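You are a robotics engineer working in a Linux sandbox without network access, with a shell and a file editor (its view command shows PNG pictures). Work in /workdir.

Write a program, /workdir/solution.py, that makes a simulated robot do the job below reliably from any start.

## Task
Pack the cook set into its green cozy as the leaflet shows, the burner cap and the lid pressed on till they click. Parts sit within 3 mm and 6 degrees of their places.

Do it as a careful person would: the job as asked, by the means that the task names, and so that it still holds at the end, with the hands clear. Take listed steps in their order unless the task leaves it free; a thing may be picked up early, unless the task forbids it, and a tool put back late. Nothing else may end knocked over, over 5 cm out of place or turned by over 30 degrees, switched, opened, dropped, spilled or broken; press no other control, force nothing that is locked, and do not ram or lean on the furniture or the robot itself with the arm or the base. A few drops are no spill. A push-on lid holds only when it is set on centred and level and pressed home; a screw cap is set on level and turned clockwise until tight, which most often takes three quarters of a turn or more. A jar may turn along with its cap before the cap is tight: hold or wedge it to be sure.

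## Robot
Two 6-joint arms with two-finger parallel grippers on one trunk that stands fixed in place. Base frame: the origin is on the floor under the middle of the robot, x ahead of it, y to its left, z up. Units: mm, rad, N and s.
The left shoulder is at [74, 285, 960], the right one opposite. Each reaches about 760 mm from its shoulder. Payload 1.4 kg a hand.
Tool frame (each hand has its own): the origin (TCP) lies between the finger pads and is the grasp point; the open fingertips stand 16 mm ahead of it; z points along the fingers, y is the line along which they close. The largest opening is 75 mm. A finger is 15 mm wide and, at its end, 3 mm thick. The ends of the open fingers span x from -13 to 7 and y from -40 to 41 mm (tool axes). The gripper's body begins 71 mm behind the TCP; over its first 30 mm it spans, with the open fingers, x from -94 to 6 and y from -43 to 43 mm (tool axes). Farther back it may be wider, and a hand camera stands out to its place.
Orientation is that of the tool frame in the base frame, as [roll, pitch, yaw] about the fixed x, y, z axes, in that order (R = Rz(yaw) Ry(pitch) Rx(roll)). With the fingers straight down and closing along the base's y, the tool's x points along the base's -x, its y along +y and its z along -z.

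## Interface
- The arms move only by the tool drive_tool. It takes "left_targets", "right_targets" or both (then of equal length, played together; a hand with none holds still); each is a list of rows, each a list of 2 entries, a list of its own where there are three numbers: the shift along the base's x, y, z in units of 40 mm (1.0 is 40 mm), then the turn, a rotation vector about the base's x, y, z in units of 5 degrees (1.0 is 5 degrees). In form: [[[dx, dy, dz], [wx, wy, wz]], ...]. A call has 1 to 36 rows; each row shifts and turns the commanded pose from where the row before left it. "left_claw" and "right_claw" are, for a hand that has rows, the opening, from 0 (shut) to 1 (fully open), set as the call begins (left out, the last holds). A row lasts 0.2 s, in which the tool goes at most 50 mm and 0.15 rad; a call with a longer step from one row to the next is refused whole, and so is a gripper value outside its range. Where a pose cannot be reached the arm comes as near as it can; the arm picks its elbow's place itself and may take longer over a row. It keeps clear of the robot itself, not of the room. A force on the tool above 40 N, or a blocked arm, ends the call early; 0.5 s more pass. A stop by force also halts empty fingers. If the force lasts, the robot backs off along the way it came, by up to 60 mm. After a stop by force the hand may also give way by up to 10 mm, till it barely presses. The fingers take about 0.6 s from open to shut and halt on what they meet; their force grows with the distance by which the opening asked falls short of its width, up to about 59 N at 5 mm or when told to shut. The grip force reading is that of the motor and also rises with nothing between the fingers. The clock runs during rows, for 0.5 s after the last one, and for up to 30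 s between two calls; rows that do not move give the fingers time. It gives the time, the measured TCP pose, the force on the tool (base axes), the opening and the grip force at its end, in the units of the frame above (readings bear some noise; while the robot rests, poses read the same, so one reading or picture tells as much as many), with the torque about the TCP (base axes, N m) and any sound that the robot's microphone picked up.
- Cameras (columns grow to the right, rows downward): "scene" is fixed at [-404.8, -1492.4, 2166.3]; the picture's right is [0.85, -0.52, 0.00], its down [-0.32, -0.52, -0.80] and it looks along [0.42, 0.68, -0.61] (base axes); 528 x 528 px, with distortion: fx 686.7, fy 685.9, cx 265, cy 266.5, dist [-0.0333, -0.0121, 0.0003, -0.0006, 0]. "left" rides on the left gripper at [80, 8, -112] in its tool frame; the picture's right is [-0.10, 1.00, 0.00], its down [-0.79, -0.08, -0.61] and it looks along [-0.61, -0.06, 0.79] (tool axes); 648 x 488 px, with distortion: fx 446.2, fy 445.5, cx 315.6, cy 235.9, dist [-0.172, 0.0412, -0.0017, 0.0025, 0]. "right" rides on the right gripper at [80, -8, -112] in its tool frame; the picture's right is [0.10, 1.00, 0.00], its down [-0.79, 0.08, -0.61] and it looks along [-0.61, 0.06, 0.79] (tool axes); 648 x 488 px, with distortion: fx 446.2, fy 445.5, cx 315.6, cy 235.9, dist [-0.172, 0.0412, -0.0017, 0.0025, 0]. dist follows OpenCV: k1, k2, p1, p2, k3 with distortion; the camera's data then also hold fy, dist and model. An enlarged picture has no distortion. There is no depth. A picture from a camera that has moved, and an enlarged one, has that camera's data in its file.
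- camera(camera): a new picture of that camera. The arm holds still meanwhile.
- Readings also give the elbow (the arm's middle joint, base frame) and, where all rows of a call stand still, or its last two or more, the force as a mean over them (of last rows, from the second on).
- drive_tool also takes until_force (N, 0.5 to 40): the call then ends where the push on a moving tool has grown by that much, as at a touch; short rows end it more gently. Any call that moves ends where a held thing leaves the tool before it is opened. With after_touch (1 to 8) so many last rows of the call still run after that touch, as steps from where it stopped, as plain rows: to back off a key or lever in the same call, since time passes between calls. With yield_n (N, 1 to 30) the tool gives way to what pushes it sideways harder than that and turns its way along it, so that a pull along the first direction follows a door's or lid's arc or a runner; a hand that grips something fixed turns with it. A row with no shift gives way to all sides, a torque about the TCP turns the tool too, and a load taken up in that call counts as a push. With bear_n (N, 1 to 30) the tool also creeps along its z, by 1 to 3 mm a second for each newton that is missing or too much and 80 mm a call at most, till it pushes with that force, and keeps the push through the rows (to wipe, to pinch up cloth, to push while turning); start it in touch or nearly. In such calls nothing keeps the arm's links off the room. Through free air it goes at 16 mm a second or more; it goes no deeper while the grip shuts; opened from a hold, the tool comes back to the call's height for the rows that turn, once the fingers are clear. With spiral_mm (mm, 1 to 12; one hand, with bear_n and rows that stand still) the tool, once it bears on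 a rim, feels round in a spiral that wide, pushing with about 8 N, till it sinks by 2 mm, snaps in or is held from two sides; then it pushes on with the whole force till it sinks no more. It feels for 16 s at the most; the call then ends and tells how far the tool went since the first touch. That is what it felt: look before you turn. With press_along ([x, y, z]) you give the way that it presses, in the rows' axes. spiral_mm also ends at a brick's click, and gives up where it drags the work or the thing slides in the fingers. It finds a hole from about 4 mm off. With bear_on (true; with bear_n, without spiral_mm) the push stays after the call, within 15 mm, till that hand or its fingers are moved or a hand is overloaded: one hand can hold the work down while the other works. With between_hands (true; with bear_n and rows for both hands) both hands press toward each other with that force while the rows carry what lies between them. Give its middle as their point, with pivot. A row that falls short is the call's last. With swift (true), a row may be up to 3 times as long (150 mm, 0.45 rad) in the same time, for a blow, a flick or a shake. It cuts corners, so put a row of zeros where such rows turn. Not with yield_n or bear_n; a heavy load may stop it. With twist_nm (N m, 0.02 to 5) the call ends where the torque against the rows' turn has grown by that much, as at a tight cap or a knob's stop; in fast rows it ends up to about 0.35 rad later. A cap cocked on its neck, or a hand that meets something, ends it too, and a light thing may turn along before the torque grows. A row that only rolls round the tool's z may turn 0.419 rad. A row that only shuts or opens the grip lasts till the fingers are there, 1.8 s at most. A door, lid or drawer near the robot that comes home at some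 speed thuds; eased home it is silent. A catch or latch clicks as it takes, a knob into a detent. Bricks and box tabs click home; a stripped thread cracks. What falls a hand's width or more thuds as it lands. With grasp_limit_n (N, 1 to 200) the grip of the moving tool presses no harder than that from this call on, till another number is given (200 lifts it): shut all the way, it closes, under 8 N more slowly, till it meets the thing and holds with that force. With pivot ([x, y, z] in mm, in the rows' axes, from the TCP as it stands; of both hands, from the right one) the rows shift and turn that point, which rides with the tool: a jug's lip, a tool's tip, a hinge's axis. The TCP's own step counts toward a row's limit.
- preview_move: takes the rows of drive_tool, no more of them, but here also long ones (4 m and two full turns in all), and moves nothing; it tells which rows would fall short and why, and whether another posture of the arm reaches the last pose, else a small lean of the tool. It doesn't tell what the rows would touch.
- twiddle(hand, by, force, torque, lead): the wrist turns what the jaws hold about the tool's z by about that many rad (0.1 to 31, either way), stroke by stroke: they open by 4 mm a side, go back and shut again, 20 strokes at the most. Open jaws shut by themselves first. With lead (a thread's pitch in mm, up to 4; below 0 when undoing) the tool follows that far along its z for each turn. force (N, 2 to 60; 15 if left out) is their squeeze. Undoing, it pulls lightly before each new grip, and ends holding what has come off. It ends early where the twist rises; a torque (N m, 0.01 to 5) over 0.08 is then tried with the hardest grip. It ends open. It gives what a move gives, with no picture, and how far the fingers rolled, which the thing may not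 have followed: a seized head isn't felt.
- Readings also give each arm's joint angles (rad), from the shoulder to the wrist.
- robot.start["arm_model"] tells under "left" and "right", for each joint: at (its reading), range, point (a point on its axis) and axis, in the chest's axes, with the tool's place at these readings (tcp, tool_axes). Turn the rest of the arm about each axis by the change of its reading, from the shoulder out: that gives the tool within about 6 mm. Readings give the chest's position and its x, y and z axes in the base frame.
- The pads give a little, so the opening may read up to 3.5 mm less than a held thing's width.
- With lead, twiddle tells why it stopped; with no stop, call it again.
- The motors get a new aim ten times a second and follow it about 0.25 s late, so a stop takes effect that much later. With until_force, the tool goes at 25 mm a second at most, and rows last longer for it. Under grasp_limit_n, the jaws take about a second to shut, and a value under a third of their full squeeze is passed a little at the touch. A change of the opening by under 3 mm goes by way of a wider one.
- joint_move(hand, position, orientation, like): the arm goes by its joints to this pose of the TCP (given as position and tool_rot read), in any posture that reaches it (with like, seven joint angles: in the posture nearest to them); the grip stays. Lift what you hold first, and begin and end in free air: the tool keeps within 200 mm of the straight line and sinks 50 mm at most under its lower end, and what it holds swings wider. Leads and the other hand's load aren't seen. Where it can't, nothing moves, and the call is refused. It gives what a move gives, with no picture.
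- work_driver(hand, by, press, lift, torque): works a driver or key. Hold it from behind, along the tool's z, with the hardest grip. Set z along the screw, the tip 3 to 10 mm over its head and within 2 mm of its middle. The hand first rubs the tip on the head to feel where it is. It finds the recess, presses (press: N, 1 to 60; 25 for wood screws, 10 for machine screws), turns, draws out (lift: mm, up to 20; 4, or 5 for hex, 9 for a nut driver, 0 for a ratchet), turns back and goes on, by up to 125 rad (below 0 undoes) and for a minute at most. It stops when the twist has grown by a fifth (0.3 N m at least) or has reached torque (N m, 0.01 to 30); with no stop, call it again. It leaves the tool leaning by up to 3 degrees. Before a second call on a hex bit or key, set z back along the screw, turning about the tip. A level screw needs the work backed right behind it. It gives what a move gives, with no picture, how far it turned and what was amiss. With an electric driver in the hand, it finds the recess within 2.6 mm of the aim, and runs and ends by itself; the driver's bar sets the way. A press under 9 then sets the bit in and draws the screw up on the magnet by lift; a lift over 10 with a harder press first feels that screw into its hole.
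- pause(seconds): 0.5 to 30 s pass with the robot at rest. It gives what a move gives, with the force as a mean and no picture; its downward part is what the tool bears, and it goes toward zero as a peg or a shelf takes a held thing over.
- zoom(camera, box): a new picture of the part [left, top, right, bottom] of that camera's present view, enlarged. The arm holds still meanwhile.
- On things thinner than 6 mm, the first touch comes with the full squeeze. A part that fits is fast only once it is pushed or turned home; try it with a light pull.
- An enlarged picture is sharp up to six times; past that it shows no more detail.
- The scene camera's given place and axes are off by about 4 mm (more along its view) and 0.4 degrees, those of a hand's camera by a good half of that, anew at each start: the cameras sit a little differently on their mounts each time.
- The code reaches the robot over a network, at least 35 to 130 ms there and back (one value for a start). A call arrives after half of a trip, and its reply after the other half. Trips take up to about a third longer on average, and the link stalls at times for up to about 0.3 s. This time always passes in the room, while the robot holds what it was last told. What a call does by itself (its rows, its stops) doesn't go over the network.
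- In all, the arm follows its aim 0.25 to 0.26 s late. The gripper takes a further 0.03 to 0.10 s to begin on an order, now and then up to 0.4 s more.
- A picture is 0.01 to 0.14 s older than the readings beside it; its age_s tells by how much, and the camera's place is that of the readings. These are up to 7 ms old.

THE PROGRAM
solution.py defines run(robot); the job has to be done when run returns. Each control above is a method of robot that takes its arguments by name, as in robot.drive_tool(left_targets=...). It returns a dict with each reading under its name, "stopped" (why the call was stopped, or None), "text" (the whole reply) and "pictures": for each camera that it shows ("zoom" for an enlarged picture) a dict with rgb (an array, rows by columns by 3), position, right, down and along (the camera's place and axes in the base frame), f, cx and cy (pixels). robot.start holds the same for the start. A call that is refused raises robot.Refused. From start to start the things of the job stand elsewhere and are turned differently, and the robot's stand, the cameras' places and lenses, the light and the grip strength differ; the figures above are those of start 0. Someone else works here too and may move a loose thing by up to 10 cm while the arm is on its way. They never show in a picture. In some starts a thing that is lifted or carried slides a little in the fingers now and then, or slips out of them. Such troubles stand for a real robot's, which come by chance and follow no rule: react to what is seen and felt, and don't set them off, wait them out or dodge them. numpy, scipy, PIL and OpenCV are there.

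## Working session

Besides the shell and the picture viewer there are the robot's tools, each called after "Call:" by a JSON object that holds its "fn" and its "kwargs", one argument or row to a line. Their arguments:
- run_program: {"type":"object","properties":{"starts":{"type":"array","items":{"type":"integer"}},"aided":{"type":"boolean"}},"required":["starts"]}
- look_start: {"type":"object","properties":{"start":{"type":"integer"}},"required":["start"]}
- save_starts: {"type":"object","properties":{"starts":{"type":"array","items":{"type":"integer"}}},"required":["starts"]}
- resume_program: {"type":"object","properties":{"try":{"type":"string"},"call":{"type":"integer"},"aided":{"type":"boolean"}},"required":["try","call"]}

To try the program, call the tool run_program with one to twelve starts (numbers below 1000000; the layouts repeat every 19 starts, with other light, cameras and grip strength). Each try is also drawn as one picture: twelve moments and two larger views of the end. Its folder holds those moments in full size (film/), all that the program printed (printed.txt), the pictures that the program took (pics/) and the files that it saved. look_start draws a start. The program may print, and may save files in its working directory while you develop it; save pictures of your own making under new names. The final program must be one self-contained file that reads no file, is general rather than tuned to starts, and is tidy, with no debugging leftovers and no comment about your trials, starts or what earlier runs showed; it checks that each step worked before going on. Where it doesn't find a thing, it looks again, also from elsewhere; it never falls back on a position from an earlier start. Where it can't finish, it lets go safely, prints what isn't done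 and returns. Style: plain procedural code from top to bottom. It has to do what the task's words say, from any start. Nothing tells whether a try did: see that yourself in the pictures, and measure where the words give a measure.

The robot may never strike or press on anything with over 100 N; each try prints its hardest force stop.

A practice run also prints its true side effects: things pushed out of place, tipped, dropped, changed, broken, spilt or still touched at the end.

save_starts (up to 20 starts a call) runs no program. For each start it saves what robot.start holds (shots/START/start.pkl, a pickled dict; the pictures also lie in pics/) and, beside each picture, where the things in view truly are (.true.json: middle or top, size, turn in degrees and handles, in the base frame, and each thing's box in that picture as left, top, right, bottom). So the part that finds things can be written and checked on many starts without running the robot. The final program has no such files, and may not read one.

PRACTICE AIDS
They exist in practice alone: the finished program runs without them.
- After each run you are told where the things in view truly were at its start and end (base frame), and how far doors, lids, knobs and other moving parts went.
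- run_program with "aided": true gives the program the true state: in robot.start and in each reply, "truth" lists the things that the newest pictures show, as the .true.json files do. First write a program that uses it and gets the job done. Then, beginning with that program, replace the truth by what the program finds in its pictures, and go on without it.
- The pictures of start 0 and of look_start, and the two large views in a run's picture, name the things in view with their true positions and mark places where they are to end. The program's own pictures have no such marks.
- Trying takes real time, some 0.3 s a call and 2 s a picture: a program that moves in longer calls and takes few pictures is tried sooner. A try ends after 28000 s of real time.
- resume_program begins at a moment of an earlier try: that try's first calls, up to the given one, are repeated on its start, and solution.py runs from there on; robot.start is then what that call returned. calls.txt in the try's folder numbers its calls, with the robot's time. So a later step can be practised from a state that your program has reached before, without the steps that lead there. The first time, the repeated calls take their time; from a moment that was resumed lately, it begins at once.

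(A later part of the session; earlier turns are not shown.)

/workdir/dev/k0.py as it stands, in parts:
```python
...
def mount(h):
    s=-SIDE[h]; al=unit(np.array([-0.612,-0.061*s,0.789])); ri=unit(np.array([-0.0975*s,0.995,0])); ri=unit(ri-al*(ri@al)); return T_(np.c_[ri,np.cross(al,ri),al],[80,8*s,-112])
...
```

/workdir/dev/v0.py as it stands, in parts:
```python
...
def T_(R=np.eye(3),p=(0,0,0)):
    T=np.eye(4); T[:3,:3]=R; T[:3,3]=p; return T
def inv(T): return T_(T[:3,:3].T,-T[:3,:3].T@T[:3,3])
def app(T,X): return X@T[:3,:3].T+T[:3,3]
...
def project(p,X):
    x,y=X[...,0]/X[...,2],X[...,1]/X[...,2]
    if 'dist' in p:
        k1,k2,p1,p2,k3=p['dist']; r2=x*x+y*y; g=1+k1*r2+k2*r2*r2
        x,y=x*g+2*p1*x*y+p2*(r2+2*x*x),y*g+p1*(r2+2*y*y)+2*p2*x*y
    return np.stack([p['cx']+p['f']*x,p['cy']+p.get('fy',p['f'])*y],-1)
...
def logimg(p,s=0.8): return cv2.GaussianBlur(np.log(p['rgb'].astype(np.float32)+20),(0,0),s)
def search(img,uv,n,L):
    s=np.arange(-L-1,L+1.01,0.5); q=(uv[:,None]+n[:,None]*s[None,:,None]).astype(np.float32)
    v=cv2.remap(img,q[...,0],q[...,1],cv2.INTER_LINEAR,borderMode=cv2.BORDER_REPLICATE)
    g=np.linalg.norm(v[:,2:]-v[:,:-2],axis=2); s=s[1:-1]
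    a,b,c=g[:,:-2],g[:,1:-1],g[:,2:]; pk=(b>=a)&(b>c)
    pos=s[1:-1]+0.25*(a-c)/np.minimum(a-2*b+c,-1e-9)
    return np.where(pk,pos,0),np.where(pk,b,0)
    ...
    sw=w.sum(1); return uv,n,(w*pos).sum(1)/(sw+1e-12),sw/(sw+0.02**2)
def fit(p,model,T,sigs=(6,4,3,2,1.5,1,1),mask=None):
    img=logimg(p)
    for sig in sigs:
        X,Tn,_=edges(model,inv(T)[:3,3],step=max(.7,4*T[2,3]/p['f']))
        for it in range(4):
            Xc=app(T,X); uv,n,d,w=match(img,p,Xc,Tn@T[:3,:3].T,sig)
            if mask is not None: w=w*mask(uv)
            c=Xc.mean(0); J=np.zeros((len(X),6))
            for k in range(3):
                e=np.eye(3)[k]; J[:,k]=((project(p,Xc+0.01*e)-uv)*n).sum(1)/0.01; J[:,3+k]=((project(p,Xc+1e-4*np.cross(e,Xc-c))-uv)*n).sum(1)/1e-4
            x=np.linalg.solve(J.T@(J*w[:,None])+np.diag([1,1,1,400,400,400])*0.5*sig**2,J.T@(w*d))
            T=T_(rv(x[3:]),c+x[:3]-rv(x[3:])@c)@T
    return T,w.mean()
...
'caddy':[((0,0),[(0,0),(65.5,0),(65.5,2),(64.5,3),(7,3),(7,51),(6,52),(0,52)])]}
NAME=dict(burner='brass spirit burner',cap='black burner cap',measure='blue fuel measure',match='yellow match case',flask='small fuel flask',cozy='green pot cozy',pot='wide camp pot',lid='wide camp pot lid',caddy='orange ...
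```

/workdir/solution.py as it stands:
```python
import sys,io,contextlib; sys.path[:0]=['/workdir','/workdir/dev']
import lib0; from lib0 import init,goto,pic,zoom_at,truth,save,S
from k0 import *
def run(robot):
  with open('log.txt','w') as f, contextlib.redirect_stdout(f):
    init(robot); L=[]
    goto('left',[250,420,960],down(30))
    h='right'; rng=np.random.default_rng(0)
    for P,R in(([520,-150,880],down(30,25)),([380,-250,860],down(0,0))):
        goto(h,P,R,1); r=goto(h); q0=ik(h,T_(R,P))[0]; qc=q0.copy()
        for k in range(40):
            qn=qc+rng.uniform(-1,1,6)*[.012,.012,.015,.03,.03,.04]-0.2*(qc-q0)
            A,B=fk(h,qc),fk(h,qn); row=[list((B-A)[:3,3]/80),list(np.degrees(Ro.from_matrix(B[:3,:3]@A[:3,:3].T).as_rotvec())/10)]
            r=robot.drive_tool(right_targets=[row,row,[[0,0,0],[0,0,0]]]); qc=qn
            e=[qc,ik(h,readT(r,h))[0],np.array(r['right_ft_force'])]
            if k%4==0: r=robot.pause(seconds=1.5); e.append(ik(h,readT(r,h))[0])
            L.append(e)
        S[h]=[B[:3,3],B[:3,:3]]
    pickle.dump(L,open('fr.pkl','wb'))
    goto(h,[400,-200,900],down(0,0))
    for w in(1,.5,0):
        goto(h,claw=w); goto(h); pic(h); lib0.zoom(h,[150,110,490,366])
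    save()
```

```bash
mkdir -p /workdir/src && cd /workdir && cat > src/a_core.py <<'E'
"""Packs the cook set into its cozy.

Every part is a body of revolution. The hand cameras find each part's pose by fitting its edges;
a planner picks the arm and the grip, with a change of grip on the board where one is needed; the
part is then steered over its seat by sight, lowered, let go and checked in a new picture.

Lengths are in mm. A pose is a 4 x 4 matrix; a part's frame has its origin in the middle of its foot.
"""
import cv2
import numpy as np
from scipy.optimize import least_squares
from scipy.spatial.transform import Rotation

# ---------------------------------------------------------------- the cook set

ORDER = ['pot', 'caddy', 'burner', 'cap', 'match case', 'measure', 'flask', 'lid']
SMALL = ['burner', 'cap', 'match case', 'measure', 'flask']

# Wells of the caddy: x, y and the radius of the part that goes in.
WELLS = {'burner': (-36, 0, 22), 'flask': (18, 38, 16), 'measure': (44, -4, 13), 'match case': (10, -42, 11)}

# Outlines: x and y of an upright axis, and the (radius, height) profile turned about it.
SHAPE = {
    'cozy': [(0, 0, [(76, 1.4), (77, 2.7), (77, 34.1), (75.5, 36), (73, 36), (73, 2.8), (0, 2.8)])],
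    'pot': [(0, 0, [(66.3, 1.6), (68.7, 3.4), (68.7, 64.6), (70, 66.2), (67.4, 66), (67.4, 2.6), (65.9, 1.6), (0, 1.6)])],
    'caddy': [(0, 0, [(65.5, 0.6), (65.5, 2.3), (7, 2.4), (7, 51), (6.4, 52), (0, 52)])]
    + [(x, y, [(r + 3.5, 2.4), (r + 3.5, 15.3), (r + 2, 15.3), (r + 0.75, 12.8), (r + 0.75, 2.4)])
       for x, y, r in WELLS.values()],
    'burner': [(0, 0, [(0, 0.2), (21, 0.2), (22, 1.5), (22, 30), (19.6, 30), (19.6, 36.1), (18.5, 38), (13, 38), (13, 6), (0, 6)])],
    'cap': [(0, 0, [(22.5, 0), (22.5, 11.9), (21.2, 13.5), (0, 13.5)])],
    'match case': [(0, 0, [(0, 0), (10, 0), (11, 0.9), (11, 40.7), (11, 50.1), (10.4, 51), (0, 51)])],
    'measure': [(0, 0, [(0, 0.1), (12, 0.1), (13, 1.1), (13, 42), (12, 42), (12, 1.9), (0, 1.9)])],
    'flask': [(0, 0, [(0, 0.2), (14.5, 0.2), (16, 1.8), (16, 33.9), (10.4, 39.7), (10.4, 50), (9.7, 51), (0, 51)])],
    'lid': [(0, 0, [(67, 0), (67, 6.8), (71.5, 6.8), (71.5, 7.7), (10.7, 7.7), (10.7, 23.7), (9.7, 25), (0, 25)])],
}
RADIUS = {name: max(r for r, _ in shape[0][2]) for name, shape in SHAPE.items()}
HEIGHT = {name: max(z for _, z in shape[0][2]) for name, shape in SHAPE.items()}

# The room that a part takes up, as rings: inner radius, outer radius, height.
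RINGS = {
    'cozy': [(73, 77, 36)], 'pot': [(67.4, 70, 66)], 'caddy': [(0, 65.5, 15), (0, 7, 52)],
    'burner': [(0, 22, 38)], 'cap': [(0, 22.5, 13.5)], 'match case': [(0, 11, 51)],
    'measure': [(0, 13, 42)], 'flask': [(0, 16, 37), (0, 10.4, 51)], 'lid': [(0, 71.5, 8), (0, 10.7, 25)],
}

# Ways to hold a part: width between the pads, height on the part, distance from its axis, cost.
GRIPS = {
    'pot': [(1.5, 50, 68, 0), (1.5, 50, -68, 0)],
    'caddy': [(14, 36, 0, 0), (14, 43, 0, 0.3)],
    'burner': [(44, 20, 0, 0), (44, 25, 0, 0.4)],
    'cap': [(45, 7.5, 0, 0), (45, 9.5, 0, 0.6)],
    'match case': [(22, 32, 0, 0), (22, 42, 0, 0.2)],
    'measure': [(26, 28, 0, 0), (26, 35, 0, 0.3)],
    'flask': [(32, 25, 0, 0), (21, 47, 0, 0.8)],
    'lid': [(21.4, 17, 0, 0)],
}

# Seats: what the part goes into, its place there, and how far it is lowered once it has entered.
SEAT = {'pot': ('cozy', (0, 0, 3), 33), 'caddy': ('pot', (0, 0, 1.6), 65),
        'cap': ('burner', (0, 0, 30), 8), 'lid': ('pot', (0, 0, 59.2), 7)}
SEAT.update({name: ('caddy', (x, y, 2.4), 13) for name, (x, y, _) in WELLS.items()})

BOARD = np.array([300.0, 760.0, 9.0])
LEAFLET = np.array([135.0, 420.0, 265.0])  # its face: run, width and rise

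# ---------------------------------------------------------------- the robot

SIDE = {'right': 1, 'left': -1}
UPPER_ARM, FOREARM, WRIST, BEND = 264.0, 252.24, 74.0, 0.2402
TOOL = np.array([44.0, 0.0, 166.4])
JOINT_MIN = np.array([-2.583, -1.536, BEND + 0.2, -1.536, 0.035, -2.059])
JOINT_MAX = np.array([3.019, 2.059, 3.054, 1.536, 3.107, 2.059])
FULL_OPENING = 75.0
PINCH = np.array([0.5, 0.0, 12.0])  # the point between the pads that is brought onto a part
UP = np.array([0.0, 0.0, 1.0])

# What is known: the parts' poses, the board and the leaflet, and each arm's state.
world = {}
arms = {}


# ---------------------------------------------------------------- geometry

def unit(v):
    return v / (np.linalg.norm(v, axis=-1, keepdims=True) + 1e-12)


def shift(p):
    p = np.asarray(p, float)
    T = np.broadcast_to(np.eye(4), p.shape[:-1] + (4, 4)).copy()
    T[..., :3, 3] = p
    return T


def turn(vector):
    vector = np.asarray(vector, float)
    T = shift(0 * vector)
    T[..., :3, :3] = Rotation.from_rotvec(vector.reshape(-1, 3)).as_matrix().reshape(vector.shape[:-1] + (3, 3))
    return T


def about(axis, angle):
    return turn(np.multiply.outer(angle, np.eye(3)['xyz'.index(axis)]))


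def inverse(T):
    return np.linalg.inv(T)


def apply(T, points):
    points = np.asarray(points, float)
    offset = T[..., None, :3, 3] if points.ndim > 1 else T[..., :3, 3]
    return points @ np.swapaxes(T[..., :3, :3], -1, -2) + offset


def turn_between(A, B):
    """The rotation vector, in the base frame, that takes pose A to pose B."""
    return Rotation.from_matrix(B[:3, :3] @ A[:3, :3].T).as_rotvec()


def tilt(T):
    return np.degrees(np.arccos(np.clip(T[2, 2], -1, 1)))


def heading(T):
    return np.arctan2(T[1, 0] - T[0, 1], T[0, 0] + T[1, 1])


def level(T):
    return shift(T[:3, 3]) @ about('z', heading(T))


def raised(T, height):
    return shift(UP * height) @ T


def middle(name, T):
    return apply(T, UP * HEIGHT[name] / 2)


# ---------------------------------------------------------------- kinematics

def link_frames(hand, q):
    """The frames of the six links and of the tool, for joint angles of shape (..., 6)."""
    s = SIDE[hand]
    steps = [shift([60, -300 * s, 960]) @ about('z', s * q[..., 0]),
             shift([20, 0, 0]) @ about('y', q[..., 1]),
             shift(UP * UPPER_ARM) @ about('y', q[..., 2] - BEND),
             shift(UP * FOREARM) @ about('y', q[..., 3] + BEND),
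             shift(UP * WRIST) @ about('x', s * (q[..., 4] - np.pi / 2)),
             about('z', s * q[..., 5]),
             shift(TOOL)]
    frames = [steps[0]]
    for step in steps[1:]:
        frames.append(frames[-1] @ step)
    return frames


def forward(hand, q):
    return link_frames(hand, q)[-1]


def joints_for(hand, T):
    """Joint angles for tool poses; a pose out of reach gets a straight elbow."""
    s = SIDE[hand]
    wrist = apply(T, -TOOL) - [60, -300 * s, 960]
    swing = np.arctan2(wrist[..., 1], wrist[..., 0])
    R = about('z', -swing) @ T
    pitch = np.arctan2(R[..., 0, 2], R[..., 2, 2]) % (2 * np.pi)
    x = np.hypot(wrist[..., 0], wrist[..., 1]) - 20 - WRIST * np.sin(pitch)
    z = wrist[..., 2] - WRIST * np.cos(pitch)
    elbow = np.arccos(np.clip((x * x + z * z - UPPER_ARM ** 2 - FOREARM ** 2) / (2 * UPPER_ARM * FOREARM), -1, 1))
    shoulder = np.arctan2(x, z) - np.arctan2(FOREARM * np.sin(elbow), UPPER_ARM + FOREARM * np.cos(elbow))
    return np.stack([s * swing, shoulder, elbow + BEND, pitch - shoulder - elbow - BEND,
                     np.pi / 2 - s * np.arcsin(np.clip(R[..., 1, 2], -1, 1)),
                     s * np.arctan2(R[..., 1, 0], R[..., 1, 1])], -1)


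def joint_torques(hand, q, point, force):
    """Torques (N m) that a force on a point of the tool puts on the joints."""
    frames = link_frames(hand, q)
    at, s = apply(frames[-1], point), SIDE[hand]
    axes = [(2, s), (1, 1), (1, 1), (1, 1), (0, s), (2, s)]
    return np.stack([sign * (F[..., :3, k] * np.cross(at - F[..., :3, 3], force)).sum(-1) / 1000
                     for F, (k, sign) in zip(frames, axes)], -1)


def joint_error(hand, q, calibration=None):
    """By how much the true joint angles differ from the readings: offsets, and sag under the hand's weight."""
    c = arms[hand]['calibration'] if calibration is None else calibration
    return c[:6] + c[6:12] * joint_torques(hand, q, [-40, 0, -110], -10 * UP)


def true_pose(hand, q, calibration=None):
    return forward(hand, q + joint_error(hand, q, calibration))


def readings_for(hand, T):
    q = joints_for(hand, T)
    return q - joint_error(hand, q - joint_error(hand, q))


def finger_sections(width, side):
    """Cross sections of a finger from its tip to its root, four corners each, in the tool frame."""
    sections = [(16, 6, -5, 3), (-14, 6, -34, 8), (-35, 6, -60, 16), (-43, 6, -95, 20), (-62, 6, -95, 24)]
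    return np.array([[(x, side * (width / 2 + y), z) for x, y in ((front, 0), (back, 0), (back, thick), (front, thick))]
                     for z, front, back, thick in sections], float)


def box_points(low, high, step):
    axes = [np.linspace(a, b, int(np.ceil((b - a) / step)) + 1) for a, b in zip(low, high)]
    grid = np.stack(np.meshgrid(*axes), -1).reshape(-1, 3)
    return grid[((grid == low) | (grid == high)).sum(1) >= 1]


def hand_points(width):
    """Points on the fingers, the gripper's body, the wrist and the camera, in the tool frame."""
    points = [box_points((-94, -44, -101), (8, 44, -62), 26), box_points((-75, -32, -200), (-13, 32, -110), 45),
              box_points((74, -19, -133), (97, 19, -107), 23), np.linspace((10, 0, -105), (70, 0, -110), 4)]
    for side in (1, -1):
        sections = finger_sections(width, side)
        for near, far, count in zip(sections, sections[1:], (10, 6, 3, 2)):
            corners = np.linspace(near, far, count, endpoint=False)
            points += [corners.reshape(-1, 3), corners[::2, 2:].mean(1)]
    return np.vstack(points)
E
cat > src/b_plan.py <<'E'


# ---------------------------------------------------------------- planning

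def ring_distance(name, points):
    r, z, distance = np.hypot(points[..., 0], points[..., 1]), points[..., 2], np.inf
    for inner, outer, height in RINGS[name]:
        across = np.maximum(inner - r, r - outer) if inner else r - outer
        along = np.maximum(-z, z - height)
        distance = np.minimum(distance, np.hypot(np.maximum(across, 0), np.maximum(along, 0))
                              + np.minimum(np.maximum(across, along), 0))
    return distance


def off_board(points):
    """How far points lie outside the board's outline (below zero: inside)."""
    local = apply(inverse(world['board']), points)
    return np.maximum(np.abs(local[..., 0]) - BOARD[0] / 2, np.abs(local[..., 1]) - BOARD[1] / 2)


def ground(points):
    """Height of the board or the table under points."""
    return world['top'] - BOARD[2] * (off_board(points) > 0)


def clearance(points, skip=()):
    """Least distance from each set of points, shape (..., n, 3), to the table and what stands on it."""
    flat = points.reshape(-1, 3)
    above = flat[:, 2] - world['top']
    distance = np.minimum(above + BOARD[2], np.maximum(above, off_board(flat))) * 2.5
    if 'leaflet' in world:
        x, y, z = apply(inverse(world['leaflet']), flat).T
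        face = (LEAFLET[0] * z - LEAFLET[2] * x) / np.hypot(LEAFLET[0], LEAFLET[2])
        distance = np.minimum(distance, np.maximum(face, np.abs(y) - LEAFLET[1] / 2))
    low = np.flatnonzero(above < 130)
    x, y = flat[low, 0], flat[low, 1]
    for name, T in world['parts'].items():
        if name not in skip:
            centre, reach = middle(name, T), RADIUS[name] + 50
            near = low[(np.abs(x - centre[0]) < reach) & (np.abs(y - centre[1]) < reach)]
            distance[near] = np.minimum(distance[near], ring_distance(name, apply(inverse(T), flat[near])))
    return distance.reshape(points.shape[:-1]).min(-1)


def joint_margin(hand, poses):
    q = joints_for(hand, poses) - arms[hand]['calibration'][:6]
    return np.minimum(q - JOINT_MIN, JOINT_MAX - q).min(-1)


def rate_poses(hand, poses, width, lift, least, ample, skip=()):
    """Cost of tool poses: it grows near joint limits and obstacles, and is infinite where they don't do."""
    flat = poses.reshape(-1, 4, 4)
    cost = np.full(len(flat), np.inf)
    index = np.flatnonzero(flat[:, 2, 2] < -0.5)
    margin = np.minimum(joint_margin(hand, flat[index]), joint_margin(hand, raised(flat[index], lift)))
    index, margin = index[margin > 0.07], margin[margin > 0.07]
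    points = hand_points(width)
    for start in range(0, len(index), 300):
        chunk = slice(start, start + 300)
        room = clearance(apply(flat[index[chunk]], points), skip)
        tight = 4 * np.clip((ample - room) / (ample - least), 0, 1) ** 2 + 0.3 * np.clip(1 - room / (3 * ample), 0, 1)
        strained = 3 * np.clip((0.3 - margin[chunk]) / 0.23, 0, 1) ** 2 + 0.5 * np.clip(1 - margin[chunk], 0, 1)
        cost[index[chunk]] = np.where(room > least, tight + strained, np.inf)
    return cost.reshape(poses.shape[:-2])


def pick_opening(width):
    return min(width + 18, FULL_OPENING)


def release_opening(width):
    return width + 6


def grasp_table(name):
    """Tool poses in the part's frame by grip, lean and heading, and each one's own cost."""
    leans = np.radians(np.arange(-180, 180, 5) if name in SMALL else np.arange(-20, 60, 5))
    headings = about('z', np.radians(np.arange(0, 360, 10)))
    poses, costs = [], []
    for width, height, offset, cost in GRIPS[name]:
        leaning = shift([0, offset, height]) @ about('y', np.pi - leans) @ shift(-PINCH)
        room = ring_distance(name, apply(leaning, hand_points(width + 4))).min(-1)
        awkward = np.minimum(np.abs(leans - np.radians(12)), 1.5) ** 2
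        poses.append(headings @ leaning[:, None])
        costs.append(np.where((room > 1.5) | (offset != 0), cost + 1.5 * awkward, np.inf))
    return np.array(poses), np.array(costs)[:, :, None]


def rate_place(name, T, table, seated=False):
    """Cost of holding the part at pose T, by hand, grip, lean and heading."""
    cost = np.empty((len(SIDE),) + table.shape[:3], np.float32)
    for h, hand in enumerate(SIDE):
        for g, (width, *_) in enumerate(GRIPS[name]):
            if seated:
                cost[h, g] = rate_poses(hand, T @ table[g], release_opening(width), 80, 1.5, 7, [name])
            else:
                cost[h, g] = rate_poses(hand, T @ table[g], pick_opening(width), 45, 2.5, 12, [name])
    return cost


def free_spots(name):
    """Places on the board where the part can be set down for a change of grip."""
    reach = max(RADIUS[name], HEIGHT[name] / 2)
    grid = np.stack(np.meshgrid(np.arange(-120, 121, 15), np.arange(-345, 346, 15), [0]), -1).reshape(-1, 3)
    points = apply(world['board'], grid)
    points[:, 2] = world['top']
    room = 2 * (-off_board(points) - reach)
    for other, T in world['parts'].items():
        if other != name:
            gap = np.linalg.norm((points - middle(other, T))[:, :2], axis=1)
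            room = np.minimum(room, gap - reach - max(RADIUS[other], HEIGHT[other] / 2))
    spots = []
    for i in np.argsort(-room):
        if room[i] > 10 and all(np.linalg.norm(points[i] - spot) > 55 for spot in spots):
            spots.append(points[i])
    return spots


def plan_carry(name, goal):
    """The next carry of the part toward its seat: hand, grip, tool pose in the part's frame, where the part
    is to go and whether that is the seat. None if there is no way."""
    table, own = grasp_table(name)
    start = world['parts'][name]
    turns_freely = name != 'caddy'

    def by_grasp(cost):
        return cost.min(-1, keepdims=True) if turns_freely else cost

    pick = rate_place(name, start, table) + own
    places, costs = [goal], [rate_place(name, goal, table, seated=True)]
    onward = [0.0]
    if (by_grasp(pick) + by_grasp(costs[0])).min() > REGRASP_COST:
        spots = free_spots(name)
        for spot in spots:
            cost = rate_place(name, shift(spot), table)
            for k in [0] if turns_freely else range(0, 36, 2):
                places.append(shift(spot) @ about('z', np.radians(10 * k)))
                costs.append(np.roll(cost, -k, -1))
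        if tilt(start) > 45 and name in SMALL:
            lying = shift(UP * RADIUS[name]) @ about('y', np.pi / 2) @ shift(-UP * HEIGHT[name] / 2)
            for spot in spots[:6]:
                for angle in np.radians(np.arange(0, 360, 45)):
                    places.append(shift(spot) @ about('z', angle) @ lying)
                    costs.append(rate_place(name, places[-1], table) + 0.5)
        reduced = np.array([by_grasp(cost) for cost in costs])
        onward = np.r_[0, np.full(len(places) - 1, np.inf)]
        for _ in range(3):
            to_go = (reduced + onward[:, None, None, None, None]).min(0)
            onward[1:] = REGRASP_COST + (reduced[1:] + own + to_go).min((1, 2, 3, 4))
    totals = [by_grasp(pick) + by_grasp(cost) + rest for cost, rest in zip(costs, onward)]
    best = int(np.argmin([total.min() for total in totals]))
    if np.isinf(totals[best].min()):
        return None
    h, g, lean, k = np.unravel_index(totals[best].argmin(), totals[best].shape)
    k_pick, k_put = (pick[h, g, lean].argmin(), costs[best][h, g, lean].argmin()) if turns_freely else (k, k)
    return {'hand': list(SIDE)[h], 'width': GRIPS[name][g][0], 'grasp': table[g, lean, k_pick],
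            'place': places[best] @ about('z', np.radians(10 * (k_put - k_pick))), 'seat': best == 0,
            'info': 'g%d lean %d cost %.1f (pick %.1f put %.1f)' % (g, (lean * 5 - (180 if name in SMALL else 20)), totals[best].min(), pick[h, g, lean, k_pick], costs[best][h, g, lean, k_put]),  #dev
            }


def seat_pose(name):
    parent, place, _ = SEAT[name]
    T = world['parts'][parent]
    if name == 'caddy':
        T = shift(T[:3, 3]) @ about('z', heading(world['board']) - np.pi / 2)
    return level(T) @ shift(place)
E
sed -i 's/^UP = np.array(\[0.0, 0.0, 1.0\])/&\nREGRASP_COST = 5.0/' src/a_core.py
cat > build.py <<'E'
import sys,glob,re
final='--final' in sys.argv
out=[a for a in sys.argv[1:] if not a.startswith('--')]
txt=''.join(open(f).read() for f in sorted(glob.glob('/workdir/src/[a-y]_*.py')))
if final: txt=''.join(l for l in txt.splitlines(True) if '#dev' not in l)
else: txt+=open('/workdir/src/z_dev.py').read()
open(out[0] if out else '/workdir/solution.py','w').write(txt)
E
touch src/z_dev.py
cat > dev/layouts.py <<'E'
import json,numpy as np,pickle
NAME={'burner':'brass spirit burner','cap':'black burner cap','measure':'blue fuel measure','match case':'yellow match case','flask':'small fuel flask','cozy':'green pot cozy','pot':'wide camp pot','lid':'wide camp pot lid','caddy':'orange caddy'}
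def things(s):
    d={}
    for c in['scene','left','right']:
        for t in json.load(open(f'/workdir/shots/{s}/pics/000_{c}.true.json'))['things']: d[t['name']]=t
    return d
E
python3 - <<'E'
import sys; sys.path.insert(0,'/workdir/dev')
from layouts import *
for s,n in((0,'match case'),(2,'flask'),(5,'measure'),(7,'cap'),(0,'lid'),(14,'flask')): print(things(s)[NAME[n]])
print(things(1)['cook set leaflet'])
E
```

```text
{'name': 'yellow match case', 'centre': [354.0, -107.0, 751.0], 'size': [22.0, 22.0, 51.0], 'yaw': -90.0, 'tilt': 90, 'foot_top_z': [736.0, 766.0], 'box': [453, 82, 494, 147]}
{'name': 'small fuel flask', 'centre': [660.0, -176.0, 765.0], 'size': [32.0, 32.0, 51.0], 'yaw': 125.0, 'tilt': 61, 'foot_top_z': [733.0, 797.0], 'box': [246, 351, 275, 393]}
{'name': 'blue fuel measure', 'centre': [299.0, -276.0, 753.0], 'size': [26.0, 26.0, 42.0], 'yaw': -79.0, 'tilt': 91, 'foot_top_z': [737.0, 769.0], 'box': [206, -44, 256, 15]}
{'name': 'black burner cap', 'centre': [565.0, -303.0, 755.0], 'size': [45.0, 45.0, 14.0], 'yaw': 96.0, 'tilt': 24, 'foot_top_z': [739.0, 771.0]}
{'name': 'wide camp pot lid', 'centre': [565.0, 413.0, 761.0], 'size': [143.0, 143.0, 25.0], 'yaw': -24.0, 'tilt': 8, 'foot_top_z': [736.0, 787.0]}
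{'name': 'small fuel flask', 'centre': [354.0, -454.0, 756.0], 'size': [32.0, 32.0, 51.0], 'yaw': -1.0, 'tilt': 90, 'foot_top_z': [733.0, 778.0], 'box': [-32, 35, 38, 87]}
{'name': 'cook set leaflet', 'centre': [668.0, 114.0, 873.0], 'size': [420.0, 193.0, 265.0], 'yaw': -85.0, 'tilt': 0, 'foot_top_z': [740.0, 1005.0], 'box': [405, 302, 672, 513]}
```

```bash
cd /workdir && python3 build.py dev/sol.py && cat > dev/p1.py <<'E'
import sys,time
from layouts import *
from sol import *
import sol
def setup(s,rng):
    d=things(s); world.clear(); world['top']=749.; world['parts']={}
    b=d['cook set board']['centre']; world['board']=shift([b[0],b[1],749])
    lf=d.get('cook set leaflet',dict(centre=[b[0]+280,b[1]+(30 if s!=2 else -87)],yaw=-90))
    world['leaflet']=shift([*lf['centre'][:2],740])@about('z',np.radians(lf['yaw']+90))@shift([-96,0,0])
    for n,N in NAME.items():
        t=d[N]; ti=np.radians(t['tilt']); a=rng.uniform(0,6.28)
        if 1<t['tilt']<45:
            c=np.array(t['centre'],float); l=c-[b[0],b[1],0]
            a=(0 if l[0]>0 else np.pi) if abs(l[0])-150>abs(l[1])-380 else np.sign(l[1])*np.pi/2
        if s==2 and n=='flask': a=0
        R=about('z',a)@about('y',ti)@about('z',-a+np.radians(t['yaw']))
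        world['parts'][n]=shift(t['centre'])@R@shift(-UP*HEIGHT[n]/2)
    for h in SIDE: arms[h]={'calibration':np.zeros(15)}
if __name__=='__main__':
  for s in map(int,sys.argv[1:]):
    setup(s,np.random.default_rng(s)); t0=time.time(); o=[]
    for n in ORDER:
        x=n[:4]+':'
        for k in range(5):
            p=plan_carry(n,seat_pose(n))
            if p is None: x+='NONE'; world['parts'][n]=seat_pose(n); break
            i=p['info'].split(); x+='%s%s%s'%(p['hand'][0].upper(),i[2],'' if i[0]=='g0' else "'")+('(%s)'%i[4] if p['seat'] else '>'); world['parts'][n]=p['place']
            if p['seat']: break
        o.append(x)
    print(s,' '.join(o),'%.0fs'%(time.time()-t0),flush=True)
E
cd dev; export OMP_NUM_THREADS=1 OPENBLAS_NUM_THREADS=1; (python3 p1.py 0 1 2 3 4 5 6 7 8 > /tmp/a.txt 2>&1 & python3 p1.py 9 10 11 12 13 14 15 16 17 18 > /tmp/b.txt 2>&1; wait); cat /tmp/a.txt /tmp/b.txt
```

```text
0 pot:L30(0.4) cadd:R25>R35(0.5) burn:R45'(1.6) cap:R50'(5.4) matc:R80>R60>L25'(2.3) meas:R20>L40'(1.3) flas:L40(1.3) lid:L35(0.5) 8s
1 pot:L25(0.3) cadd:R20(0.3) burn:R35'(1.1) cap:R20'(2.9) matc:R10(0.8) meas:R45'(6.4) flas:L40(1.2) lid:L20(0.3) 3s
2 pot:L30(0.3) cadd:L30(0.6) burn:L10'(1.3) cap:R40'(4.0) matc:L45'(2.4) meas:L40'(1.1) flas:R115>R60'(2.6) lid:L35(0.6) 3s
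3 pot:L25(0.3) cadd:R30(0.3) burn:R40'(1.4) cap:L20'(2.9) matc:R-40>L15'(0.8) meas:L40'(1.1) flas:R40'(1.5) lid:L35(0.7) 4s
4 pot:L25'(0.3) cadd:L15(0.5) burn:L5'(1.2) cap:L0(2.3) matc:L20'(1.1) meas:L55(1.8) flas:L40(1.3) lid:L25(0.3) 1s
5 pot:L30(0.4) cadd:R35(0.9) burn:R50'(1.9) cap:R35'(3.7) matc:L10(0.8) meas:R-65>L-35>L35'(1.1) flas:R40'(1.5) lid:L35(0.4) 8s
6 pot:L25(0.3) cadd:R25(0.2) burn:R35'(1.2) cap:R25'(3.2) matc:R10(0.6) meas:R10'(1.2) flas:L40(1.1) lid:L25(0.3) 1s
7 pot:L30'(0.4) cadd:L40(0.4) burn:R50'(2.2) cap:R45(3.3) matc:R25>L15'(0.9) meas:R-40>L40'(1.2) flas:R45'(1.8) lid:L40(0.9) 5s
8 pot:R30(0.4) cadd:R30(0.2) burn:R35'(1.3) cap:R-15(4.3) matc:R20'(1.1) meas:R10'(2.3) flas:L40(1.2) lid:L35(0.4) 1s
9 pot:R30(0.3) cadd:R25(0.2) burn:R35'(1.1) cap:R-5(2.3) matc:R10(0.7) meas:R0(0.7) flas:R30'(1.3) lid:L30(0.5) 1s
10 pot:L30(0.3) cadd:L25(0.7) burn:R45'(1.5) cap:R40'(4.2) matc:R25'(2.4) meas:L35'(1.1) flas:R45'(1.6) lid:L40(0.7) 1s
11 pot:L30(0.4) cadd:R20(0.2) burn:L10'(1.4) cap:R20'(3.0) matc:R140>L55'(2.7) meas:R5(1.0) flas:R60'(6.9) lid:L30(0.4) 6s
12 pot:L25'(0.3) cadd:L25(1.0) burn:R40'(1.5) cap:R30'(3.6) matc:R15'(1.1) meas:L40'(1.3) flas:R40'(1.5) lid:L30(0.3) 1s
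13 pot:L25(0.3) cadd:R25(0.3) burn:R35'(1.2) cap:R25'(3.2) matc:R10(0.6) meas:L35'(0.9) flas:R35'(1.3) lid:L25(0.3) 1s
14 pot:L30(0.3) cadd:R20(0.2) burn:L10'(1.4) cap:R20'(3.1) matc:R10(0.7) meas:R5(0.7) flas:R55'(2.1) lid:L30(0.4) 1s
15 pot:L30(0.4) cadd:R25(0.4) burn:R35'(1.3) cap:R30'(3.4) matc:R10(0.7) meas:R10'(2.3) flas:R40'(1.4) lid:L35(0.5) 1s
16 pot:R30(0.3) cadd:R30(0.2) burn:R35'(1.2) cap:R25'(3.1) matc:R10(0.5) meas:R5(1.2) flas:R35'(1.4) lid:L35(0.6) 1s
17 pot:L25(0.3) cadd:L15(0.5) burn:R40'(1.5) cap:L0(2.1) matc:R25'(3.1) meas:L35'(1.0) flas:L40(1.2) lid:L25(0.3) 1s
18 pot:L30(0.3) cadd:R35>L35(0.4) burn:L15'(6.3) cap:R60(4.2) matc:R80>R60>L10(0.7) meas:L40'(1.1) flas:L55'(2.1) lid:L50(1.1) 7s
```

```bash
cd /workdir/dev && cat > fg.py <<'E'
from k0 import *
from scipy.optimize import least_squares
np.set_printoptions(linewidth=200,suppress=True,precision=2)
sets=[]
for s in range(19):
    st=pickle.load(open(f'../shots/{s}/start.pkl','rb'))
    for h in SIDE: sets.append((h,[(st['pictures'][h],75.)]))
for s in(2,4):
    L=pickle.load(open(f'../runs/008_start{s}/log.pkl','rb')); sets.append(('right',[(l['pic'],l['r']['right_width']) for l in L]))
    print([l['r']['right_width'] for l in L])
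ZO=np.array([14.5,8,0,-10,-20,-30]); ZI=np.array([15,8,0,-10,-20,-30])
shape=np.r_[[3.2,4.5,6,11,16,20],[-6,-12,-20,-30,-40,-50],0]
def curves(shape,w):
    X,Tn=[],[]
    for s in(1,-1):
        for P in(np.c_[6+0*ZO,s*(w/2+shape[:6]),ZO],np.c_[shape[6:12],s*(w/2+shape[12]*(16-ZI)),ZI],np.array([[6,s*(w/2+.6),16],[6,s*(w/2+2.2),16]]))[:3]:
            for a,b in zip(P,P[1:]):
                X.append(np.linspace(a,b,6)); Tn.append(np.tile(unit(b-a),(6,1)))
    return np.vstack(X),np.vstack(Tn)
keep=lambda w: np.tile(np.r_[np.ones(30),np.ones(30)*(w>60),np.ones(6)*2],2)
M_=np.zeros((len(sets),3))
imgs=[[logimg(p) for p,w in S] for h,S in sets]
def cam(h,m): return inv(T_(p=m)@mount(h))
for sig in(8,6,4,3,2,1.5,1,1):
    obs=[]
    for i,(h,S) in enumerate(sets):
        for (p,w),img in zip(S,imgs[i]):
            X,Tn=curves(shape,w); C=cam(h,M_[i]); k=p['f']/446
            uv=project(p,app(C,X)); t=unit(project(p,app(C,X+.1*Tn))-uv); n=np.c_[-t[:,1],t[:,0]]
            pos,g=search(img,uv,n,int(3*sig*k+1)); ww=np.minimum(g,.3)**2*np.exp(-.5*(pos/sig/k)**2); sw=ww.sum(1)
            obs.append((i,h,p,w,uv+n*((ww*pos).sum(1)/(sw+1e-12))[:,None],n,np.sqrt(sw/(sw+.05**2)*keep(w))))
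    def res(x):
        sh,m=x[:13],x[13:].reshape(-1,3)
        return np.concatenate([((project(p,app(cam(h,m[i]),curves(sh,w)[0]))-q)*n).sum(1)*wt for i,h,p,w,q,n,wt in obs]+[m.ravel()*.2,m.mean(0)*50])
    r=least_squares(res,np.r_[shape,M_.ravel()],loss='soft_l1',max_nfev=3); shape,M_=r.x[:13],r.x[13:].reshape(-1,3)
    print(sig,shape,np.median(np.abs(r.fun)).round(2))
print(M_.T); print(M_.std(0))
ims=[]
for i,j in((38,1),(38,5)):
    h,S=sets[i]; p,w=S[j]; im=cv2.resize(p['rgb'][...,::-1],None,fx=1.3,fy=1.3)
    for u in project(p,app(cam(h,M_[i]),curves(shape,w)[0])): cv2.circle(im,tuple(int(x) for x in (u+.5)*1.3),1,(0,255,0),-1)
    ims.append(im)
cv2.imwrite('../m.png',np.hstack(ims))
E
timeout 570 python3 fg.py
```

```text
[74.9, 74.9, 37.9, 37.9, 0.0, 0.0]
[75.0, 75.0, 37.9, 37.9, 0.0, 0.0]
8 [  3.2   4.5   6.   11.   16.   20.   -6.  -12.  -20.  -30.  -40.  -50.    0. ] 3.96
6 [  3.2   4.5   6.   11.   16.   20.   -6.  -12.  -20.  -30.  -40.  -50.    0. ] 3.51
4 [  3.2   4.5   6.   11.   16.   20.   -6.  -12.  -20.  -30.  -40.  -50.    0. ] 2.72
3 [  1.59   3.44   4.72  10.83  16.96  20.82  -5.33 -14.14 -21.81 -29.13 -36.61 -51.39   0.06] 1.58
2 [  1.89   4.27   5.35   9.77  17.    20.92  -5.3  -14.04 -22.05 -30.95 -39.19 -47.94   0.04] 0.88
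1.5 [  2.85   4.22   5.54   9.46  17.53  21.09  -5.35 -14.12 -22.26 -30.68 -39.11 -48.04   0.06] 0.5
1 [  2.92   4.08   5.4    8.6   17.41  20.91  -6.29 -14.05 -21.58 -29.49 -37.91 -45.62   0.03] 0.3
1 [  2.97   4.16   5.55   7.43  17.76  20.92  -5.84 -14.15 -22.19 -30.46 -38.53 -47.46   0.05] 0.23
[[-0.39  0.14 -1.93 -0.38 -0.77  1.79  1.72  2.23  1.43 -0.6  -1.91  1.23 -1.93 -1.4   1.41  1.78  0.61  1.84 -1.75 -2.21 -0.2   0.43  1.06  0.08 -2.06  1.19  1.57  0.35  2.49  0.98 -0.78  1.44
   1.37  0.42 -3.39  1.32  3.75  0.57 -0.71  1.49]
 [ 0.54 -1.28  0.27  0.1  -0.25 -0.96  0.89  1.23 -1.17  0.68 -0.62  0.73 -0.34  0.68  0.74  0.05 -1.69  2.42  1.24  0.31  1.17 -1.96 -2.84  1.36 -0.44  0.29  0.33 -1.21  2.1   0.13 -1.21  0.44
  -1.25 -0.53 -0.04  0.93 -1.37  1.13 -0.27 -1.23]
 [ 2.01  1.32  5.89  1.79  3.87  0.82  1.42 -0.24  2.87 -1.63 -1.44 -1.66  5.43  3.13 -1.24 -2.29  0.67 -1.05  3.29  0.71 -0.59 -1.32 -1.62  1.72  2.82  1.29 -3.15  3.58 -1.98  1.7  -0.48  1.78
  -0.49  0.    3.07 -1.49 -3.86  3.41  3.74  2.76]]
[1.53 1.12 2.33]
```

View /workdir/m.png

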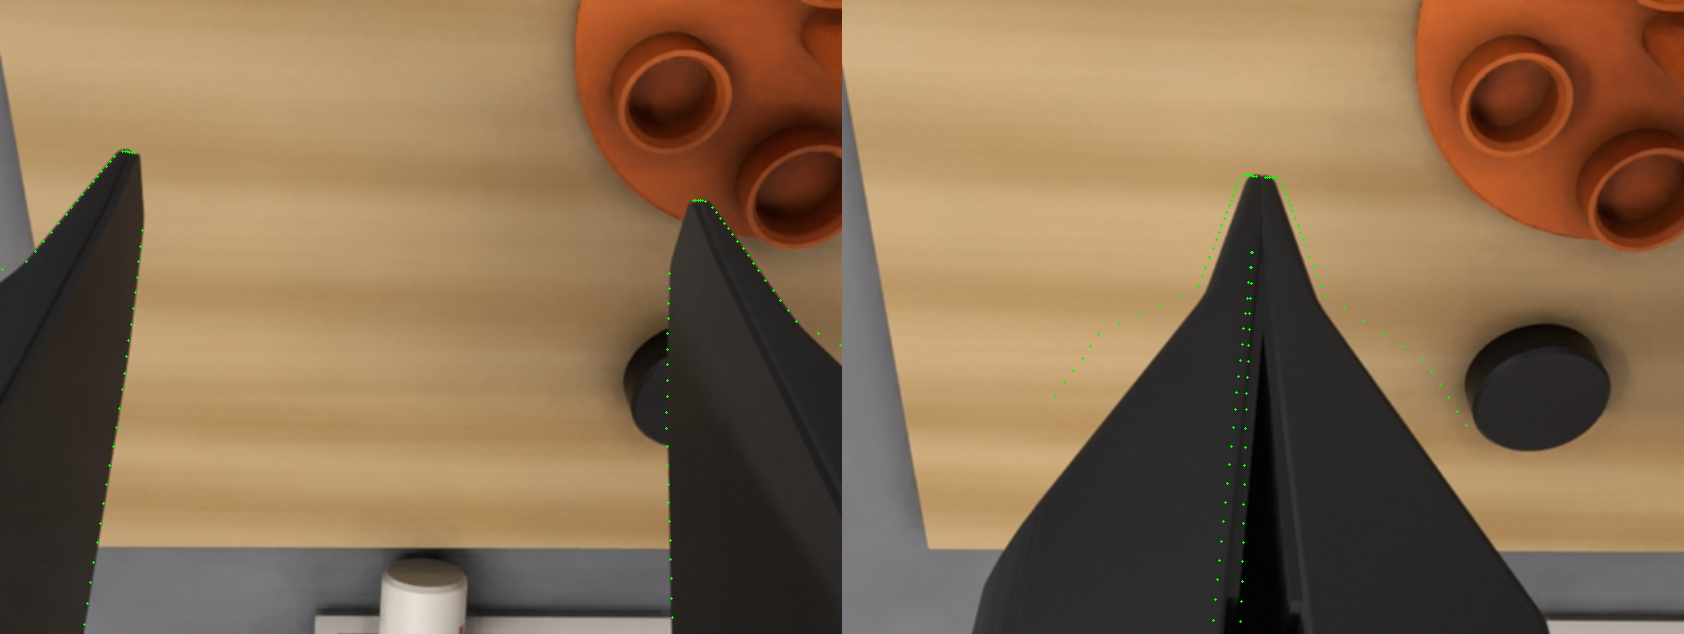

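```bash
cd /workdir/dev && python3 - <<'E'
s=open('fg.py').read()
s=s.replace("ZO=np.array([14.5,8,0,-10,-20,-30])","ZO=np.array([14.5,8,0,-12,-24,-36])").replace("[3.2,4.5,6,11,16,20],[-6,-12,-20,-30,-40,-50],0]","[2.2,3.4,4.6,6.5,12,17],[-5.8,-14,-22,-30,-38,-47],0.05,1]")
s=s.replace("    X,Tn=[],[]\n","    X,Tn=[],[]; w=w*shape[13]\n").replace("x[:13],x[13:]","x[:14],x[14:]").replace("r.x[:13],r.x[13:]","r.x[:14],r.x[14:]").replace("max_nfev=3","max_nfev=8,x_scale='jac'").replace("(8,6,4,3,2,1.5,1,1)","(6,4,3,2,1.5,1,1)")
s=s.replace("s*(w/2+2.2)","s*(w/2+1.6)").replace("np.sqrt(sw/(sw+.05**2)*keep(w))","np.sqrt(sw/(sw+.05**2)*keep(w))*(1 if i>37 else .5)")
open('fg.py','w').write(s)
E
timeout 570 python3 fg.py
```

```text
[74.9, 74.9, 37.9, 37.9, 0.0, 0.0]
[75.0, 75.0, 37.9, 37.9, 0.0, 0.0]
6 [  1.28   3.3    4.75   7.41  12.82  17.69  -7.32 -16.93 -23.89 -30.98 -39.08 -48.27   0.04   1.01] 0.37
4 [  1.46   3.08   4.46   6.88  11.97  17.03 -13.56 -20.12 -25.29 -31.75 -38.34 -45.88   0.01   1.04] 0.24
3 [  1.89   3.18   4.54   6.92  12.02  17.07 -12.02 -19.01 -24.79 -31.43 -38.35 -45.68   0.01   1.04] 0.19
2 [  1.98   3.17   4.54   6.91  11.97  17.07 -11.58 -18.71 -24.66 -31.32 -38.21 -45.49   0.01   1.04] 0.17
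1.5 [  1.99   3.17   4.55   6.91  11.97  17.06 -11.45 -18.53 -24.56 -31.33 -38.23 -45.48   0.01   1.04] 0.16
1 [  2.     3.18   4.56   6.91  11.97  17.05 -11.33 -18.38 -24.5  -31.29 -38.21 -45.44   0.01   1.04] 0.16
1 [  2.     3.18   4.55   6.91  11.97  17.05 -11.34 -18.35 -24.5  -31.29 -38.21 -45.44   0.01   1.04] 0.16
[[ 0.42  0.83 -1.24  0.44 -0.01  2.55  2.45  3.01  2.15  0.1  -4.5   1.96 -1.21 -0.57  2.09  2.44  1.31  3.25  0.33 -1.7  -1.21  1.14  1.79  2.34 -2.04  1.89  4.91  0.96  3.21  1.42  0.1   2.17
  -0.5   1.15 -2.76  2.05  4.48  1.26 -0.12  2.04]
 [ 0.34 -1.24  0.1   0.23 -0.35 -0.89  0.8   1.33 -1.29  0.69  1.32  0.8  -0.61  0.77  0.59  0.11 -1.88  2.54  1.19  0.46  2.02 -1.83 -3.    3.1  -0.81  0.45  0.25 -1.17  1.97  0.16 -1.31  0.56
  -2.33 -0.4  -0.14  0.97 -1.51  1.22 -0.35 -1.34]
 [ 0.38 -0.09  4.68  0.41  2.52 -0.48  0.12 -1.61  1.59 -2.87  3.35 -3.08  6.25  1.91 -2.68 -3.67 -0.57 -1.32  4.23 -1.77  1.4  -2.68 -3.04 -1.88  2.71  0.06 -0.99  2.45 -3.53 -0.51 -2.05  0.37
   2.32 -1.42  1.82 -2.88 -5.36  2.17  2.58  1.72]]
[1.9  1.31 2.57]
```

View /workdir/m.png

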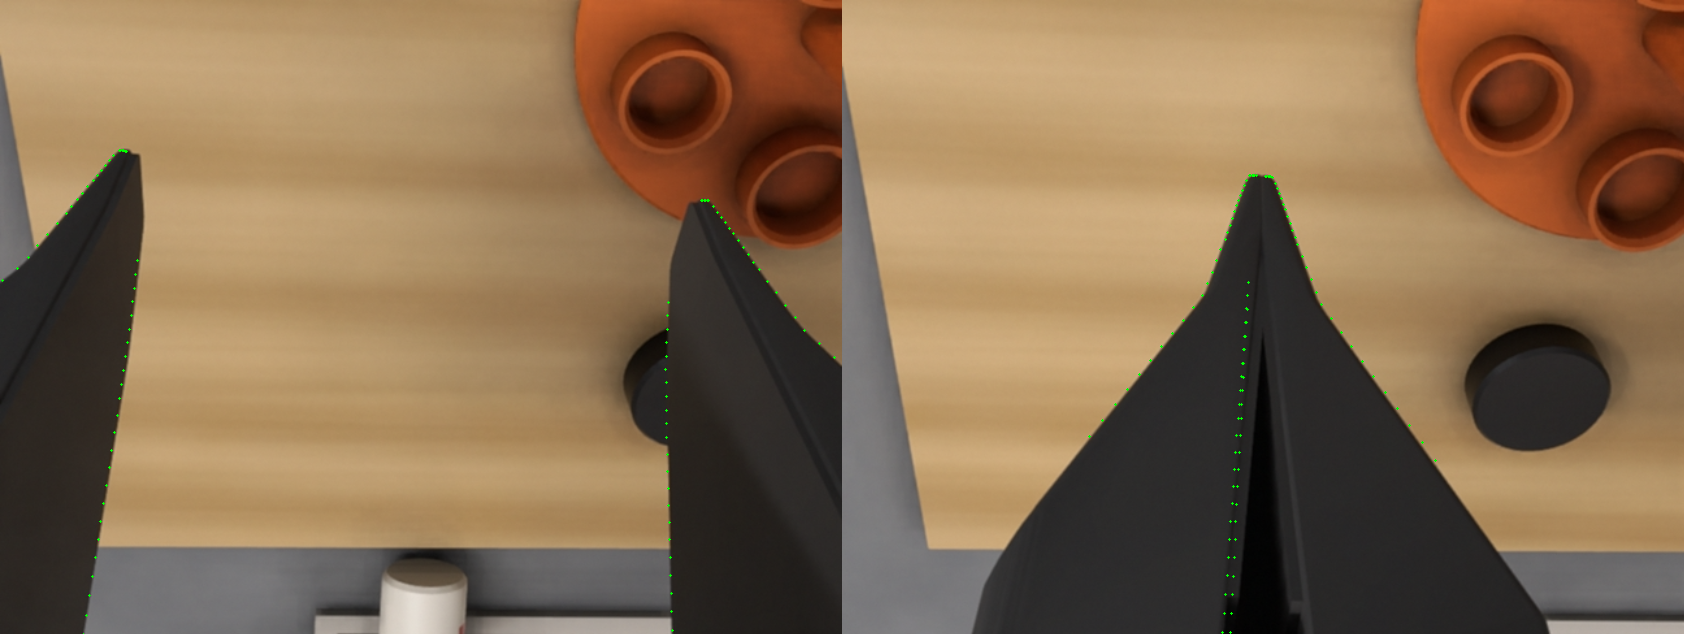

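```bash
cd /workdir/dev && python3 - <<'E'
s=open('fg.py').read()
s=s.replace("w=w*shape[13]","w=w if w>1 else shape[13]").replace("[2.2,3.4,4.6,6.5,12,17],[-5.8,-14,-22,-30,-38,-47],0.05,1]","[3.2,4.5,6,8.2,13.3,18.4],[-5.8,-14,-22,-30,-38,-47],0.05,-2.6]")
s=s.replace("s*(w/2+1.6)","s*(w/2+2.4)").replace("m.mean(0)*50]","np.tile(m.mean(0),200)*2]").replace("(6,4,3,2,1.5,1,1)","(6,4,3,2,1.5,1)")
s=s.replace("for u in project","print(i,M_[i])\n    for u in project").replace("((38,1),(38,5))","((38,3),(39,1))")
open('fg.py','w').write(s)
E
timeout 570 python3 fg.py | tail -9
```

```text
[[ 0.13  0.54 -1.53  0.11 -0.3   2.25  2.14  2.67  1.81 -0.18 -4.75  1.63 -1.5  -0.88  1.76  2.15  1.    2.88  0.05 -2.   -1.5   0.82  1.48  1.99 -2.37  1.6   4.57  0.67  2.88  1.11 -0.21  1.86
  -0.79  0.82 -3.03  1.76  4.14  0.96 -0.25  1.92]
 [ 0.43 -1.31  0.2   0.13 -0.25 -0.96  0.88  1.25 -1.19  0.62  1.36  0.74 -0.52  0.68  0.68  0.04 -1.75  2.44  1.25  0.37  2.1  -1.91 -2.87  2.97 -0.73  0.35  0.33 -1.24  2.06  0.08 -1.2   0.46
  -2.21 -0.49 -0.05  0.89 -1.4   1.13 -0.3  -1.29]
 [ 0.66  0.16  4.95  0.71  2.81 -0.23  0.4  -1.26  1.9  -2.7   3.55 -2.83  6.49  2.16 -2.4  -3.43 -0.28 -0.97  4.34 -1.49  1.62 -2.38 -2.77 -1.51  3.09  0.27 -0.68  2.61 -3.17 -0.19 -1.82  0.67
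   2.55 -1.04  2.09 -2.68 -5.01  2.38  2.85  1.97]]
[1.88 1.28 2.55]
38 [-0.25 -0.3   2.85]
39 [ 1.92 -1.29  1.97]
```

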